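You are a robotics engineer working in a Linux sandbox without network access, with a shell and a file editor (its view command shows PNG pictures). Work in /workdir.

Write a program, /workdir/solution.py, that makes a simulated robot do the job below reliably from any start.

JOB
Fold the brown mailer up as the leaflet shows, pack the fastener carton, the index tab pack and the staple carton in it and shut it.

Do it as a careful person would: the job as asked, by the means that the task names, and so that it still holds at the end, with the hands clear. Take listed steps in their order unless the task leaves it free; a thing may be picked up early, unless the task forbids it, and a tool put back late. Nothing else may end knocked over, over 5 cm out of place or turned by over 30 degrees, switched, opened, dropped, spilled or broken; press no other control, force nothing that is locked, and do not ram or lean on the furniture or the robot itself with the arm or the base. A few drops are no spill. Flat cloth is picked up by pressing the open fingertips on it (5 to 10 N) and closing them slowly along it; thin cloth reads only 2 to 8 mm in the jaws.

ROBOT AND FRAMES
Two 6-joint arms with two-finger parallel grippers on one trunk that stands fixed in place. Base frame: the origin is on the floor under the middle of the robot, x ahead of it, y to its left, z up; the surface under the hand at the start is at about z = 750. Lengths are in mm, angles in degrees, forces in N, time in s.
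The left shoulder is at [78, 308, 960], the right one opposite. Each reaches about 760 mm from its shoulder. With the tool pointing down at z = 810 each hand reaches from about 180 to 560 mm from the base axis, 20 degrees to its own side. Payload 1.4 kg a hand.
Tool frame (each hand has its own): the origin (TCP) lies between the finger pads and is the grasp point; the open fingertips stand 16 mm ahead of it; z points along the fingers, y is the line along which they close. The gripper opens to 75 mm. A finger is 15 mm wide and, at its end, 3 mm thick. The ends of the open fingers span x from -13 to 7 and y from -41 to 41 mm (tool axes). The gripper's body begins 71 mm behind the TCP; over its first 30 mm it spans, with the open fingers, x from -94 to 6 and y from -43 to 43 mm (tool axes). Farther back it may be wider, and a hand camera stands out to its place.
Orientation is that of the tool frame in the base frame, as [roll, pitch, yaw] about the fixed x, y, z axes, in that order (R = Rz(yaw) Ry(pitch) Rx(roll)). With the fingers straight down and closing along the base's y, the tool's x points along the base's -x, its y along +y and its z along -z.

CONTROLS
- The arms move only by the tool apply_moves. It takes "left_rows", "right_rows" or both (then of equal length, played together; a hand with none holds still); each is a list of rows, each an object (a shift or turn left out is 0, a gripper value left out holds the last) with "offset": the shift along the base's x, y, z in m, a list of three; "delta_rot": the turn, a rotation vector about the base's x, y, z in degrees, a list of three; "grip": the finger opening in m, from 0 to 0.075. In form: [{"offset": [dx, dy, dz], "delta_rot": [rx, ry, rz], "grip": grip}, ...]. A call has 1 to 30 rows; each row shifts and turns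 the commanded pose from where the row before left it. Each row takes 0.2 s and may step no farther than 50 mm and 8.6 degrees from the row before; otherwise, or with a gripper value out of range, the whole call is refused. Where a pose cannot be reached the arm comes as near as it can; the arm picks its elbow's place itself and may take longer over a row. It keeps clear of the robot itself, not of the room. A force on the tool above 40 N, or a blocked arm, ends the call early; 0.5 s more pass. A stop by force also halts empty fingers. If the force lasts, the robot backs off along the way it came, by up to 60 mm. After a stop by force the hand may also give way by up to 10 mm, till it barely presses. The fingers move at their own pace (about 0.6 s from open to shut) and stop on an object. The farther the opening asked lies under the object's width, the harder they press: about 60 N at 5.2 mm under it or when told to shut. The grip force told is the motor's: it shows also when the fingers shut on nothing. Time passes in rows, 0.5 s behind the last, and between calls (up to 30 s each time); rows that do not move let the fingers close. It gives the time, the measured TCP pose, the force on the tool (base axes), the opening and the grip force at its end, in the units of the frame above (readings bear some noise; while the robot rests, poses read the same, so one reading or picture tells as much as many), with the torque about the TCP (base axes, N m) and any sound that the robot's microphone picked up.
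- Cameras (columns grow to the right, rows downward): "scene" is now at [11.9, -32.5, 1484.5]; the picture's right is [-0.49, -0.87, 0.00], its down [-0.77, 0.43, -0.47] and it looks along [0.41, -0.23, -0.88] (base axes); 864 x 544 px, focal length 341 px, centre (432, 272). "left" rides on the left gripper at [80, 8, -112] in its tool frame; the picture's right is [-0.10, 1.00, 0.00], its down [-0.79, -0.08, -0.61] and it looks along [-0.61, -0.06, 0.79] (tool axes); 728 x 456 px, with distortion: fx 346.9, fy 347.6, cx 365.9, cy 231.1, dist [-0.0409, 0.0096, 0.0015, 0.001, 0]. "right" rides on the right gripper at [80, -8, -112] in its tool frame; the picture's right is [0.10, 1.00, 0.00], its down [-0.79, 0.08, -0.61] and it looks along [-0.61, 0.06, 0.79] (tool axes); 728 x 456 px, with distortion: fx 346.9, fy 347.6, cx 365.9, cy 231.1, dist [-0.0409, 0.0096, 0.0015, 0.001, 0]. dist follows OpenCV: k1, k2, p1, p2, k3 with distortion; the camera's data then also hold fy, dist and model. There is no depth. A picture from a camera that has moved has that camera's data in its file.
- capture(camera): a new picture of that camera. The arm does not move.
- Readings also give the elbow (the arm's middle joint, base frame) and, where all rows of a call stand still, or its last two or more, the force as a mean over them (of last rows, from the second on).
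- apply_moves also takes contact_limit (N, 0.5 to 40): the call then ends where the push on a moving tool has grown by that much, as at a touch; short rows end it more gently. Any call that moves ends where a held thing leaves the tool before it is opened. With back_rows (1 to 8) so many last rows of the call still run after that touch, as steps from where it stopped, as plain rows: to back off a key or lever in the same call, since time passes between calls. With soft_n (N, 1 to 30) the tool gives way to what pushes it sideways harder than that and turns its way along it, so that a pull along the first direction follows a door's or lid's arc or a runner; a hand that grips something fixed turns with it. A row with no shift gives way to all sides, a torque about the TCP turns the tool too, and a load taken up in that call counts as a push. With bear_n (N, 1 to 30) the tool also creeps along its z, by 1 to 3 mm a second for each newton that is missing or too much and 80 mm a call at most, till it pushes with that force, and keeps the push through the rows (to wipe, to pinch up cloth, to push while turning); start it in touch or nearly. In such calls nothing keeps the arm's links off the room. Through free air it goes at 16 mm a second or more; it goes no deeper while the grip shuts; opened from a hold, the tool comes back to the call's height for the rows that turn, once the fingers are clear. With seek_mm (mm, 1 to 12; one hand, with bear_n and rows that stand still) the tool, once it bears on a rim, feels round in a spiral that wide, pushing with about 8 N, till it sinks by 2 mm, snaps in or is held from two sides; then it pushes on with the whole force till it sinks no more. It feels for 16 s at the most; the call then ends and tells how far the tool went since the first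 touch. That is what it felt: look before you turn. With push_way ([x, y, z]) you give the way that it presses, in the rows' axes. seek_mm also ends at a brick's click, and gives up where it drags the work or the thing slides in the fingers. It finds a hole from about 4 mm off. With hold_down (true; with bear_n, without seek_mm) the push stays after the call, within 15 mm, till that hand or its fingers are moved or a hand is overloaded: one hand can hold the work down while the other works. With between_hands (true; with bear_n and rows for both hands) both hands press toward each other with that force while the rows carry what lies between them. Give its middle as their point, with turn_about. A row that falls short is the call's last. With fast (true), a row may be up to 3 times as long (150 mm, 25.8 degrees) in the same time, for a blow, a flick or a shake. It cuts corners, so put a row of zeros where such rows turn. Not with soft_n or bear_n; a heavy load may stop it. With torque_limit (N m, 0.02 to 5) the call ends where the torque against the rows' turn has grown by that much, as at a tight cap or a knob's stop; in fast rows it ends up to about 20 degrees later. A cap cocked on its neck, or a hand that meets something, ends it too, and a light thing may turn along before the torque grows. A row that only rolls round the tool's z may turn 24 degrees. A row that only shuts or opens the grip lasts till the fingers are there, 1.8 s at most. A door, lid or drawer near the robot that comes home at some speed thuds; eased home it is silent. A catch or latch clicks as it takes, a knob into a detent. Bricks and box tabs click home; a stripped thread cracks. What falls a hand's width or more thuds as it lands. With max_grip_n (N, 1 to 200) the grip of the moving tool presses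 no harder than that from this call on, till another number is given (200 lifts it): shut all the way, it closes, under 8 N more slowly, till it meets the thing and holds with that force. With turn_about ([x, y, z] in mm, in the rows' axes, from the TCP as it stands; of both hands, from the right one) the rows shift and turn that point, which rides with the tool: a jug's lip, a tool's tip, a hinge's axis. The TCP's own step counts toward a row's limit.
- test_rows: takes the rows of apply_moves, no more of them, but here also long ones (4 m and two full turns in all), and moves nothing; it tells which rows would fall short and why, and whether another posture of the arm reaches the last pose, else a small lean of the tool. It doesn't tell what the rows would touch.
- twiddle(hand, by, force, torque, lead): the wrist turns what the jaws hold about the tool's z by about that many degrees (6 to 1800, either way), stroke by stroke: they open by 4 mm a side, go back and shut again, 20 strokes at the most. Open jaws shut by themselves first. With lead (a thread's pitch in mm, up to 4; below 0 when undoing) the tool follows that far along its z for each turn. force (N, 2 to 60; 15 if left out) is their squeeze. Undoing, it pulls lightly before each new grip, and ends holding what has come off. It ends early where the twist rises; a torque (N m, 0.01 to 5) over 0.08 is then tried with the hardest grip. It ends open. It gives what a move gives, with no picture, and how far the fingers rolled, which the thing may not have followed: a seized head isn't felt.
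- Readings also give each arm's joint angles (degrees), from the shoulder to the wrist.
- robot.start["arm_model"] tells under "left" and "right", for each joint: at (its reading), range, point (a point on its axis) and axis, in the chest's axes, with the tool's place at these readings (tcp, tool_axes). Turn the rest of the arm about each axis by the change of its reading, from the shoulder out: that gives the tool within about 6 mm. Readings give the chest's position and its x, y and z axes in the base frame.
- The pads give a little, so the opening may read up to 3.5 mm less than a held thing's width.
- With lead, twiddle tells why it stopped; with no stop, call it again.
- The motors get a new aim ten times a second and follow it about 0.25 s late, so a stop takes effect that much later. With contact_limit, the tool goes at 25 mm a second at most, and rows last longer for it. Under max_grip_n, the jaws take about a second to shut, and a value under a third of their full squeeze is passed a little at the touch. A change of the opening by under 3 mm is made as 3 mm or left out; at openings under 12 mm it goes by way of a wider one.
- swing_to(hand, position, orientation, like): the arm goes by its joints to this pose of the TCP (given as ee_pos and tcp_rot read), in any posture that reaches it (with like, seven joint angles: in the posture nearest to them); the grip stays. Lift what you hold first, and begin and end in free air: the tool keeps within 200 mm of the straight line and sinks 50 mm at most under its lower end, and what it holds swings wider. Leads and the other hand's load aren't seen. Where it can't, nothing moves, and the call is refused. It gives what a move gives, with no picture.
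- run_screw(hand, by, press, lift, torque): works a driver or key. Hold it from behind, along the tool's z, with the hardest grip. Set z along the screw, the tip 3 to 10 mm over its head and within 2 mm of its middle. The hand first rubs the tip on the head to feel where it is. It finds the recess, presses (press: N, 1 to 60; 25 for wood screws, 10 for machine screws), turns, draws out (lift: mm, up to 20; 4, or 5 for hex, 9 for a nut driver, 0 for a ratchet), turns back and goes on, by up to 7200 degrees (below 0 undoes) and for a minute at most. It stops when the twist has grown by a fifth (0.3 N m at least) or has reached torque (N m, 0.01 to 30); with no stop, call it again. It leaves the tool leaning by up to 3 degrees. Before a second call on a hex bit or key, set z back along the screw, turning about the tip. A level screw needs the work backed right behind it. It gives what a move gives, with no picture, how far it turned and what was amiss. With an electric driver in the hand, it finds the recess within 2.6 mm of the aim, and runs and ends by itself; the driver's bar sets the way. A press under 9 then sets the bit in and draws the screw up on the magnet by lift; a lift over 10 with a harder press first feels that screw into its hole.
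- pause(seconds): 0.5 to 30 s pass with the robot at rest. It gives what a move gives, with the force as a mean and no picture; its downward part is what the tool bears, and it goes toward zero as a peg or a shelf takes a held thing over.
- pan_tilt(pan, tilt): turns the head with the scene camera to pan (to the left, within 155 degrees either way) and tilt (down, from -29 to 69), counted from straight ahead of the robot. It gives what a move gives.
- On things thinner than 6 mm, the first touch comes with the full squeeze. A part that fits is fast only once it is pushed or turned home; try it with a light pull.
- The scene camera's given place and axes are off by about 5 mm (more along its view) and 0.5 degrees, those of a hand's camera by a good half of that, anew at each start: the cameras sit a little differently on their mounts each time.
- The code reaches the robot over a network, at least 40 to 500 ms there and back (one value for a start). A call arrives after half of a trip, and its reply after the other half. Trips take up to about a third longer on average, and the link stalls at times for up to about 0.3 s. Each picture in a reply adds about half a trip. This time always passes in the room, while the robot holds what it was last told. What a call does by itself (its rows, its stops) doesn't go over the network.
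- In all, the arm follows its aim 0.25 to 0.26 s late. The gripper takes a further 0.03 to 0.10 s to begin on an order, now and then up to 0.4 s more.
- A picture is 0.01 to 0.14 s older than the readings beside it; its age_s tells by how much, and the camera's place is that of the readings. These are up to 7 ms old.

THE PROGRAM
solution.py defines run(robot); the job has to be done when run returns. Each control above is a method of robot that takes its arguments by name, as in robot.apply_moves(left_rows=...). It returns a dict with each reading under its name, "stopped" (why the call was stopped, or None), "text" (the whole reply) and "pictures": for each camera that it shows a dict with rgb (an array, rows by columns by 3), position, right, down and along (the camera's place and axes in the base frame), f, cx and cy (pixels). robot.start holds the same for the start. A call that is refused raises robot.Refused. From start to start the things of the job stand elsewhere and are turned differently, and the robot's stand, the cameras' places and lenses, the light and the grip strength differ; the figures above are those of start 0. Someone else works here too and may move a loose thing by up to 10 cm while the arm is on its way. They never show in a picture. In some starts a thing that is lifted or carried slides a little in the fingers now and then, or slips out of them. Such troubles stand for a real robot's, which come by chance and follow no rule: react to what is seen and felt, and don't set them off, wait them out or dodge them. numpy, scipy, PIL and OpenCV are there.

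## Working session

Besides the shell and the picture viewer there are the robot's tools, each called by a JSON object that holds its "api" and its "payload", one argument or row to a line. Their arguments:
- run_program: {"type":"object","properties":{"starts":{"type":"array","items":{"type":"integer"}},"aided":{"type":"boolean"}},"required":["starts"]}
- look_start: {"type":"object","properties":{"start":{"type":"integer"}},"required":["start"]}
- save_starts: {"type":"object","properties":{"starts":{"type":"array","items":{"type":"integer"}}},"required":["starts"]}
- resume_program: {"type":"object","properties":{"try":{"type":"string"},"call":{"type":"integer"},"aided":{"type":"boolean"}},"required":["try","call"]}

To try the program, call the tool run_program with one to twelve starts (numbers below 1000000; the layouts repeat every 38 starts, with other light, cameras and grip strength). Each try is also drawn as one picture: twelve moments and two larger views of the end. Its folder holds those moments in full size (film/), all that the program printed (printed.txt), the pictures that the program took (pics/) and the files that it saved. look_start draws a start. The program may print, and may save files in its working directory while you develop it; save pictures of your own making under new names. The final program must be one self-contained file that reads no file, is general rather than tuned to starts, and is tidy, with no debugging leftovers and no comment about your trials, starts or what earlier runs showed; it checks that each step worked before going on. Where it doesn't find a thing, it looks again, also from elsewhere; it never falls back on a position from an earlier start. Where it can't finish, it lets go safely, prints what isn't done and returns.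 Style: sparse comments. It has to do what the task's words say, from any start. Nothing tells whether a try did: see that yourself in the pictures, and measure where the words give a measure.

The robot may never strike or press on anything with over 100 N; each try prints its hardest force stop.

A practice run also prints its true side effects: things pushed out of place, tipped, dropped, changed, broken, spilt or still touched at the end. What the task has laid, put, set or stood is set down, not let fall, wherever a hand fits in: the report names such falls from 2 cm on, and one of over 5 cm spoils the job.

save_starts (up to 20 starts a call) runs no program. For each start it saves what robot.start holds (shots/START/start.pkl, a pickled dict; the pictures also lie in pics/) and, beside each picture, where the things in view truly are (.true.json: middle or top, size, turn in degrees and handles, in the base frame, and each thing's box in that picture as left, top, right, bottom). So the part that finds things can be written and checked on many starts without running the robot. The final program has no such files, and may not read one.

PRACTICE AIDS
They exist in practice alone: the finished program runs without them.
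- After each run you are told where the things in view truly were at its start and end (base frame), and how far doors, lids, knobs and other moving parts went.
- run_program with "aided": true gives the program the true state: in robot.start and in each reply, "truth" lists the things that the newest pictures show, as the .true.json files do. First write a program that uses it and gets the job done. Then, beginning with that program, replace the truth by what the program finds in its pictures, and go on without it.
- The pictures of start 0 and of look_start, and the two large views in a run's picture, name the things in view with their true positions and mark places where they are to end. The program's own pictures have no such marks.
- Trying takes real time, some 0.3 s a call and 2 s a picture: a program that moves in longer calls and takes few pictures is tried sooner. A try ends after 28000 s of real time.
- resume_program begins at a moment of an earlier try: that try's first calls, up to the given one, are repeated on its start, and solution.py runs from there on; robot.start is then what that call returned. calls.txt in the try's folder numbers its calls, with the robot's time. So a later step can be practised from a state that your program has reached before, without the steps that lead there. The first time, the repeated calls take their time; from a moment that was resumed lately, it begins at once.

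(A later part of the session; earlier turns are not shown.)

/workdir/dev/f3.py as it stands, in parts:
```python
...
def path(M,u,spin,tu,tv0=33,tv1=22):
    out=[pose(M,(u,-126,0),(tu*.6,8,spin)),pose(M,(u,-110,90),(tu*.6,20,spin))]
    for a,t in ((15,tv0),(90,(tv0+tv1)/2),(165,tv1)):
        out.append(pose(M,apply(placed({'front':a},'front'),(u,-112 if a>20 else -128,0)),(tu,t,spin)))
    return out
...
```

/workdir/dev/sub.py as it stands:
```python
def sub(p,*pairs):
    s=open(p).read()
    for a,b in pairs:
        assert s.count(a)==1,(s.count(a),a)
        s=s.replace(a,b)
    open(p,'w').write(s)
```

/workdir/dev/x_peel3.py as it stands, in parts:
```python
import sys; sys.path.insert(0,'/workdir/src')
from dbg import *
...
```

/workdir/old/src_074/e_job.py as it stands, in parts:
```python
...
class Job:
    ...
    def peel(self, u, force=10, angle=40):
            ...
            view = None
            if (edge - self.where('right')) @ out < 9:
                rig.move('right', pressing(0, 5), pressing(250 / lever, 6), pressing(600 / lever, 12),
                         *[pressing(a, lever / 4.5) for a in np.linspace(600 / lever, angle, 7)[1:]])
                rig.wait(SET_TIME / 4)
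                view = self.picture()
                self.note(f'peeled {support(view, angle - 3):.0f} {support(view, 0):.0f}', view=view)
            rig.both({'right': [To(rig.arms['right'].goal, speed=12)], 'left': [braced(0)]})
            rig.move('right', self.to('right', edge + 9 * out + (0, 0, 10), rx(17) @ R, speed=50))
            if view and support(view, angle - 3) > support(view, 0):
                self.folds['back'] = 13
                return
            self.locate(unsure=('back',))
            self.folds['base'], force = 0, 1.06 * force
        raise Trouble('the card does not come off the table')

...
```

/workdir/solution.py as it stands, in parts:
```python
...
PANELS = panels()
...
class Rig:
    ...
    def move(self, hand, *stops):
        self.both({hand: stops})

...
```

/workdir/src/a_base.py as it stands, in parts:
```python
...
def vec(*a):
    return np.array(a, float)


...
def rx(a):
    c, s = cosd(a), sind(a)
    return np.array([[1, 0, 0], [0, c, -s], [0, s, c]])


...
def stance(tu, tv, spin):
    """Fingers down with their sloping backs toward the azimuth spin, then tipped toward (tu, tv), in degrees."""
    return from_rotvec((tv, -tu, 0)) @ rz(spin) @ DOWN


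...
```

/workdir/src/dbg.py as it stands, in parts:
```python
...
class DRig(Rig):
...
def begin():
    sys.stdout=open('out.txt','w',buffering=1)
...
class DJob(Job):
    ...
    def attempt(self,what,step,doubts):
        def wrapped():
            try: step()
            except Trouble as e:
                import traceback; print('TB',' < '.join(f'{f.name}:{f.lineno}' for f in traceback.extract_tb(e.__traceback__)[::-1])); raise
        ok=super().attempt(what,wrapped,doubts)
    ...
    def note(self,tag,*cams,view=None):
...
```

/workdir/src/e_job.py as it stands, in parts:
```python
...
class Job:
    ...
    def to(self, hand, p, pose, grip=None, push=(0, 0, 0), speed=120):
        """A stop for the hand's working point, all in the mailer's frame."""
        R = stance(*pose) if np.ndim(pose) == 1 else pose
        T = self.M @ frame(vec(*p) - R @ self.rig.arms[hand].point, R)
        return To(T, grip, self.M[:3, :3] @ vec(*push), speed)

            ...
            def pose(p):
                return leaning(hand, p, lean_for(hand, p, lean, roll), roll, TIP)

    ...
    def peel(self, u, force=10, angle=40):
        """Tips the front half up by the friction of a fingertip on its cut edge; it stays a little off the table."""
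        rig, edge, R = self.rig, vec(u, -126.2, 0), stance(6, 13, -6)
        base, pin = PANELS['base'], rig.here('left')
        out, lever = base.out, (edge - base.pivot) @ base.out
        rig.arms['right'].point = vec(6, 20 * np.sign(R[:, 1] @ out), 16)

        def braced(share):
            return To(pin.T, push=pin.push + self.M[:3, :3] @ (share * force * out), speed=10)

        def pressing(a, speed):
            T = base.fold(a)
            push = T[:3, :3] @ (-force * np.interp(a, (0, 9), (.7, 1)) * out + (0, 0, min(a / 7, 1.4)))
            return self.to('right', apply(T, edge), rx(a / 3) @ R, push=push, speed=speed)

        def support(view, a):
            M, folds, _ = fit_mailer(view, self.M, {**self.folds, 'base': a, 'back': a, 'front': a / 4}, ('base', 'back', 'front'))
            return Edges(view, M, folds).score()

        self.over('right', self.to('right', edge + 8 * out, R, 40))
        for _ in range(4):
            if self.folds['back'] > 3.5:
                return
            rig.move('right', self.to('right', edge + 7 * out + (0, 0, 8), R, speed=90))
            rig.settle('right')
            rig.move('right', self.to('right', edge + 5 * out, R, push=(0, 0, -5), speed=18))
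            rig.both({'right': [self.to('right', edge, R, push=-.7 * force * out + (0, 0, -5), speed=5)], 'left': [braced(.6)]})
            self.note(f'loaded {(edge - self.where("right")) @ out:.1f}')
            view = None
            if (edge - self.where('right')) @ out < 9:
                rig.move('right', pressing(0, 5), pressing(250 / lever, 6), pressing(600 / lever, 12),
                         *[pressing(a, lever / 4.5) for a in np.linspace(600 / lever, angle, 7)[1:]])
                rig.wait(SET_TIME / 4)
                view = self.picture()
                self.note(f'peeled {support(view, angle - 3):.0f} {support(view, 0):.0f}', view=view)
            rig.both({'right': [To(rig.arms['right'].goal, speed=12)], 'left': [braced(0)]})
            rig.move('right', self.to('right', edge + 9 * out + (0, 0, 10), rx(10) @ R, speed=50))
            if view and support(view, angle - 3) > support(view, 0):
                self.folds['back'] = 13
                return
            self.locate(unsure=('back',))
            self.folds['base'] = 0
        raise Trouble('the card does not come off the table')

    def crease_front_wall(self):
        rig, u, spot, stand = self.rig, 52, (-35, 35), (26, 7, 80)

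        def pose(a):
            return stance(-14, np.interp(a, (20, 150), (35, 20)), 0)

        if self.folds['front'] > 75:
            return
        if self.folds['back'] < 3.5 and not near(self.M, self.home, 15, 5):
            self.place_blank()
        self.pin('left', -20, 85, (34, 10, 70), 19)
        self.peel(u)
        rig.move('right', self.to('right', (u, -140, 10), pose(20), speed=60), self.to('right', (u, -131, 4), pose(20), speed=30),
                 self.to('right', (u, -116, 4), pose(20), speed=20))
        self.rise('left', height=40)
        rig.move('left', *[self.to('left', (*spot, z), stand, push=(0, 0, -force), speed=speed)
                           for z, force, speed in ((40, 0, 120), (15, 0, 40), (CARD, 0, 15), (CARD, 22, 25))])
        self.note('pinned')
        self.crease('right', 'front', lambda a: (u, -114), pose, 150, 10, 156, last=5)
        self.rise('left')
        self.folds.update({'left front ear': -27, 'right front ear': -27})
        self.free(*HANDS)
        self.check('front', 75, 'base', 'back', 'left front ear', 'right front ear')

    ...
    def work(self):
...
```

```bash
cd /workdir && cmp solution.py old/solution_074.py; for r in runs/080_start119 runs/080_start124 runs/080_start90; do echo "== $r"; grep TRIAL $r/out.txt | head -6 | cut -c7-110; done; grep -h -B3 -A2 -E "stopped" runs/077_start12[0-5]/out.txt | cut -c1-210 | head -40; grep -B4 -m2 "TROUBLE" runs/080_start121/out.txt | cut -c1-330
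```

```text
== runs/080_start119
t13 0 t0 F-0.6 p0[-0.9 -0.3 -0.2] p1[13. 45. 77.] B0.2 F-0.6
r- 1 t15 F8.4 p0[-1.2 -0.  -1. ] p1[ 3.4 13.8 55.5] B0.0 F1.2
flat 1 t15 F8.7 p0[ 0.5  0.5 -1.3] p1[ 4.5 13.7 57.3] B1.0 F1.3
f7r0 1 t16 F7.5 p0[-0.1 -0.4 -1.3] p1[ 1.5 11.5 57.8] B1.9 F1.3
r0 1 t16 F7.5 p0[-2.   0.3 -1.2] p1[-0.1 12.5 56.9] B2.1 F1.1
f7 1 t18 F7.1 p0[ 1.4 -0.1 -1.3] p1[ 2.3 14.  60.1] B4.4 F9.9
== runs/080_start124
t13 0 t0 F-0.5 p0[-1.9 -3.8  0.8] p1[15.7 47.6 79.8] B0.2 F-0.5
f7r0 1 t15 F7.4 p0[-0.1 -3.7  0.4] p1[ 0.2 12.1 58.4] B0.9 F1.3
flat 1 t16 F8.1 p0[0.5 1.5 0.5] p1[ 5.6 17.4 59. ] B1.9 F1.3
corner 1 t17 F7.9 p0[-2.5 -2.9  0.9] p1[ 0.6 18.4 62.2] B4.0 F9.7
r- 1 t13 F22.6 p0[-1.7  1.6  0.2] p1[-1.6 17.7 60.7] B2.5 F8.8
f7 1 t17 F17.2 p0[-0.8  0.7  0.4] p1[-0.  22.  62.8] B6.1 F22.9
== runs/080_start90
t13 0 t0 F-0.1 p0[-1.1  2.1  1.9] p1[15.8 52.5 80.5] B0.0 F-0.1
old 1 t15 F8.2 p0[-0.7  2.4  1.3] p1[ 2.5 17.2 59.2] B0.3 F1.3
flat 1 t15 F7.6 p0[0.7 2.4 1.2] p1[ 4.3 15.7 57.4] B1.2 F1.3
corner 1 t23 F7.5 p0[-0.8  2.3  1.4] p1[ 7.  32.1 68.1] B2.8 F7.8
f7 1 t21 F14.4 p0[-1.9 -1.3  1.1] p1[ 2.3 29.8 65.3] B4.1 F10.7
r0 1 t19 F22.8 p0[0.2 2.6 1.2] p1[ 4.5 29.4 61.8] B6.5 F23.5
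#521 1223s rolling 0.0 0.3: M=397,-242,751 -94 t0 lfe=93.2 rfe=95.7 lbe=97.0 rbe=88.4 lo=82.8 lt=85.2 li=24.4  L[-76.1  -1.6  53.9]o56 R[93.2 31.4 37.6]o2
#523 1224s rolling 0.3 7.6: M=397,-241,752 -94 t1 lfe=93.2 rfe=95.6 lbe=106.0 rbe=88.2 lo=88.4 lt=78.3 li=37.3  L[-73.1   0.6  51.8]o46 R[93.  31.3 37.6]o2
#524 1228s deep: M=397,-241,751 -94 t0 B=88.1 rfe=95.6 rbe=88.1 lt=98.2 li=55.8  L[-75.4  -4.1  10.3]o39 R[93.  31.  37.6]o2
   !! 525 stopped in row 7 (left hand): the held thing left the tool; the commanded pose is now the measured one
#528 1235s squeezed: M=397,-241,752 -95 t0 B=87.9 rfe=95.6 rbe=87.9 lt=78.0 li=102.3  L[-89.2  -2.   12.9]o9 R[92.9 30.5 37.4]o2
#530 1241s regripped: M=397,-241,751 -95 t0 B=87.9 rfe=95.6 rbe=87.9 lt=79.6 li=100.7  L[-90.3  15.4  25.4]o9 R[92.7 30.4 37.4]o2
--
#577 1332s rolling 0.1 0.8: M=386,-111,751 -95 t0 rfe=95.6 ro=85.3 lt=85.0 li=95.4 ri=20.5  L[-92.2   1.4  22.4]o9 R[73.4  1.  53.2]o56
#579 1334s rolling 0.6 4.1: M=386,-111,751 -95 t0 rfe=93.8 ro=87.1 lt=85.0 rt=84.7 li=95.4 ri=43.1  L[-92.2   1.5  22.4]o9 R[73.1  2.9 47. ]o46
#580 1336s deep: M=386,-111,751 -95 t0 lt=85.0 rt=98.1 li=95.4 ri=57.7  L[-92.2   1.4  22.4]o9 R[73.8 -2.3 11.3]o36
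   !! 581 stopped in row 7 (right hand): the held thing left the tool; the commanded pose is now the measured one
#584 1343s squeezed: M=387,-110,751 -95 t0 lt=85.2 rt=71.6 li=95.2 ri=108.6  L[-92.    1.4  21.8]o9 R[86.3 -1.5 11.5]o8
#586 1350s regripped: M=387,-111,752 -95 t0 lt=85.2 rt=73.6 li=95.2 ri=106.6  L[-91.8   1.5  21.8]o9 R[86.8 18.3 24.3]o8
--
#318 607s rolling -0.4 -2.4: M=378,-107,751 -94 t0 rfe=96.1 ro=87.0 lt=85.3 rt=92.0 li=95.1 ri=19.1  L[-92.5   4.2  19.5]o9 R[74.  -0.1 50. ]o56
#320 608s rolling -0.2 -1.7: M=378,-107,751 -94 t0 rfe=93.0 ro=87.8 lt=85.3 rt=88.3 li=95.1 ri=42.0  L[-92.4   4.3  19.5]o9 R[76.2  1.1 42. ]o46
#321 610s deep: M=378,-107,751 -94 t0 lt=85.3 rt=98.1 li=95.1 ri=57.3  L[-92.4   4.2  19.5]o9 R[74.7 -3.7  8.8]o38
   !! 322 stopped in row 7 (right hand): the held thing left the tool; the commanded pose is now the measured one
FAULT curlR
== checkpoint fault at call 323
--
#124 262s located [ 392.3 -231.9] -50.7 base=1.9 back=2.2 front=-7.9 0.95: M=397,-235,752 -51 t0  
#126 272s pinned left: M=397,-235,752 -51 t0   L[-28.9  81.   -8.8]o0
#133 283s loaded -5.1: M=397,-235,752 -51 t0   L[-28.   73.4  -8.4]o0 R[  48.3 -131.3    1. ]o40
   !! 134 stopped in row 18 (left hand): the force on the tool passed its limit at 40 N (the readings are from after the stop); the commanded pose is now the measured one
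TB send:104 < play:67 < both:118 < move:115 < peel:449 < crease_front_wall:474 < wrapped:70
Trouble with the front wall: stopped in row 18 (left hand): the force on the tool passed its limit at 40 N (the readings are from after the stop); the commanded pose is now the measured one.
#135 288s trouble: M=397,-236,752 -51 t0   L[-19.4  77.8   3.2]o0 R[ 61.7 -99.   67. ]o40
#146 310s backed: M=395,-234,752 -51 t0   R[  67.7 -281.7  184.2]o56
--
   !! 211 FORCE left 25 [-2.   3.3 24.8] peel:443 crease_front_wall:474
   !! 213 FORCE left 26 [-1.3  7.6 25. ] peel:445 crease_front_wall:474
#213 438s loaded -1.0: M=396,-226,752 -49 t0   L[-28.4  76.1  -6.1]o0 R[  53.6 -127.2   -0.1]o40
   !! 214 stopped in row 19 (left hand): the force on the tool passed its limit at 40 N (the readings are from after the stop); the commanded pose is now the measured one
TB send:104 < play:67 < both:118 < move:115 < peel:449 < crease_front_wall:474 < wrapped:70
Trouble with the front wall: stopped in row 19 (left hand): the force on the tool passed its limit at 40 N (the readings are from after the stop); the commanded pose is now the measured one.
#215 442s trouble: M=396,-227,752 -49 t0   L[-17.4  76.2   2.5]o0 R[ 64.3 -96.2  71.4]o40
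#226 463s backed: M=395,-224,752 -49 t0   R[  65.6 -279.6  184.6]o56
--
   !! 247 FORCE left 26 [-3.9  3.2 25.4] peel:444 crease_front_wall:474
   !! 108 FORCE left 26 [-2.6  4.9 24.9]
   !! 109 FORCE left 25 [-3.9  4.5 24.3]
   !! 111 FORCE left 25 [-0.7  7.3 24.3]
   !! 112 stopped in row 16 (left hand): the force on the tool passed its limit at 40 N (the readings are from after the stop); the commanded pose is now the measured one
TROUBLE f7 stopped in row 16 (left hand): the force on the tool passed its limit at 40 N (the readings are from after the stop); the commanded pose is now the measured one
--
   !! 147 FORCE left 28 [-4.8  6.  26.7]
TRIAL corner 1 t29 F7.2 p0[-1.8  1.5  0. ] p1[ 3.4 38.1 74.2] B3.4 F11.0
   !! 149 stopped in row 1 (right hand): the held thing left the tool; the commanded pose is now the measured one
   !! 150 stopped in row 6 (left hand): the arm was blocked (hand on something outside); the commanded pose is now the measured one
TROUBLE flat stopped in row 6 (left hand): the arm was blocked (hand on something outside); the commanded pose is now the measured one
```

```bash
cd /workdir && python3 - <<'E'
import sys; sys.path.insert(0,'dev')
from sub import sub
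sub('src/e_job.py',
 ("stance(6, 13, -6)","stance(6, 4.5, -6)"),
 ("vec(6, 20 * np.sign(R[:, 1] @ out), 16)","vec(6, 32 * np.sign(R[:, 1] @ out), 16)"),
 ("self.to('right', edge + 8 * out, R, 40)","self.to('right', edge + 8 * out, R, 64)"),
 ("rx(a / 3) @ R, push=push","R, push=push"),
 ("rx(10) @ R, speed=50","rx(17) @ R, speed=50"))
E
grep -n "pose(20)" src/e_job.py | cut -c1-200
cat > dev/x_peel5.py <<'E'
import sys; sys.path.insert(0,'/workdir/src')
from dbg import *
import traceback
class F(DJob):
    def steps(self): return super().steps()[:2-self.first]
def run(robot):
    begin(); job=F(DRig(robot))
    try: job.work()
    except Exception as e:
        print('TB',' < '.join(f'{f.name}:{f.lineno}' for f in traceback.extract_tb(e.__traceback__)[::-1]),repr(e)); job.note('FAILED','scene')
E
grep -n -A7 "peeled" runs/075_start116/out.txt | cut -c1-200
```

```text
475:        rig.move('right', self.to('right', (u, -140, 10), pose(20), speed=60), self.to('right', (u, -131, 4), pose(20), speed=30),
476:                 self.to('right', (u, -116, 4), pose(20), speed=20))
10:#92 217s peeled 212 10: M=412,-220,785 -51 t36 F=8.3 B=35.9 lo=3.6 ro=3.2  L[-26.1  75.5  -7. ]o0 R[ 54.9 -78.7 116.8]o40
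11-#97 232s pinned: M=403,-228,752 -51 t0 F=13.5 B=10.5  L[-40.7  35.1  -7.5]o0 R[  53.6 -114.1    4.5]o40
12-   !! 98 FORCE left 25 [-0.4  1.6 25.3] crease:385 crease_front_wall:458
13-#99 246s flat front: M=403,-228,751 -51 t0 F=154.7 B=10.5 lfe=-57.1 rfe=-52.2  L[-40.9  35.   -8. ]o0 R[49.4 -6.3 26.7]o40
14-   !! 100 FORCE left 27 [-2.1  2.5 26.3] crease:388 crease_front_wall:458
15-   !! 102 FORCE left 25 [-0.5  2.3 25. ] park:69 crease:392
16-#105 262s located [ 397.9 -231.8] -52.0 base=11.2 back=11.3 left front ear=-33.3 right front ear=-28.7 front=91.4 0.90: M=404,-227,763 -51 t11 B=11.1 lfe=-30.8 rfe=-28.2 
17-== checkpoint s2 at call 105
```

```bash
cd /workdir && python3 - <<'E'
import sys; sys.path.insert(0,'dev'); sys.path.insert(0,'src')
from sub import sub
from e_job import *
print(stance(6,4.5,-6)[:,1]@PANELS['base'].out)
sub('src/e_job.py',
 ("vec(6, 32 * np.sign(R[:, 1] @ out), 16)","vec(6, -32, 16)"),
 ("""        self.peel(u)
        rig.move('right', self.to('right', (u, -140, 10), pose(20), speed=60), self.to('right', (u, -131, 4), pose(20), speed=30),
                 self.to('right', (u, -116, 4), pose(20), speed=20))
""","""        self.peel(u)
        rig.arms['right'].point = vec(6, -20, 16)
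        rig.move('right', *[self.to('right', (u, v, z), pose(20), 40, speed=speed)
                            for v, z, speed in ((-140, 10, 60), (-131, 4, 30), (-116, 4, 20))])
"""))
E
cp dev/x_peel5.py solution.py
```

```text
-0.991029674565931
```

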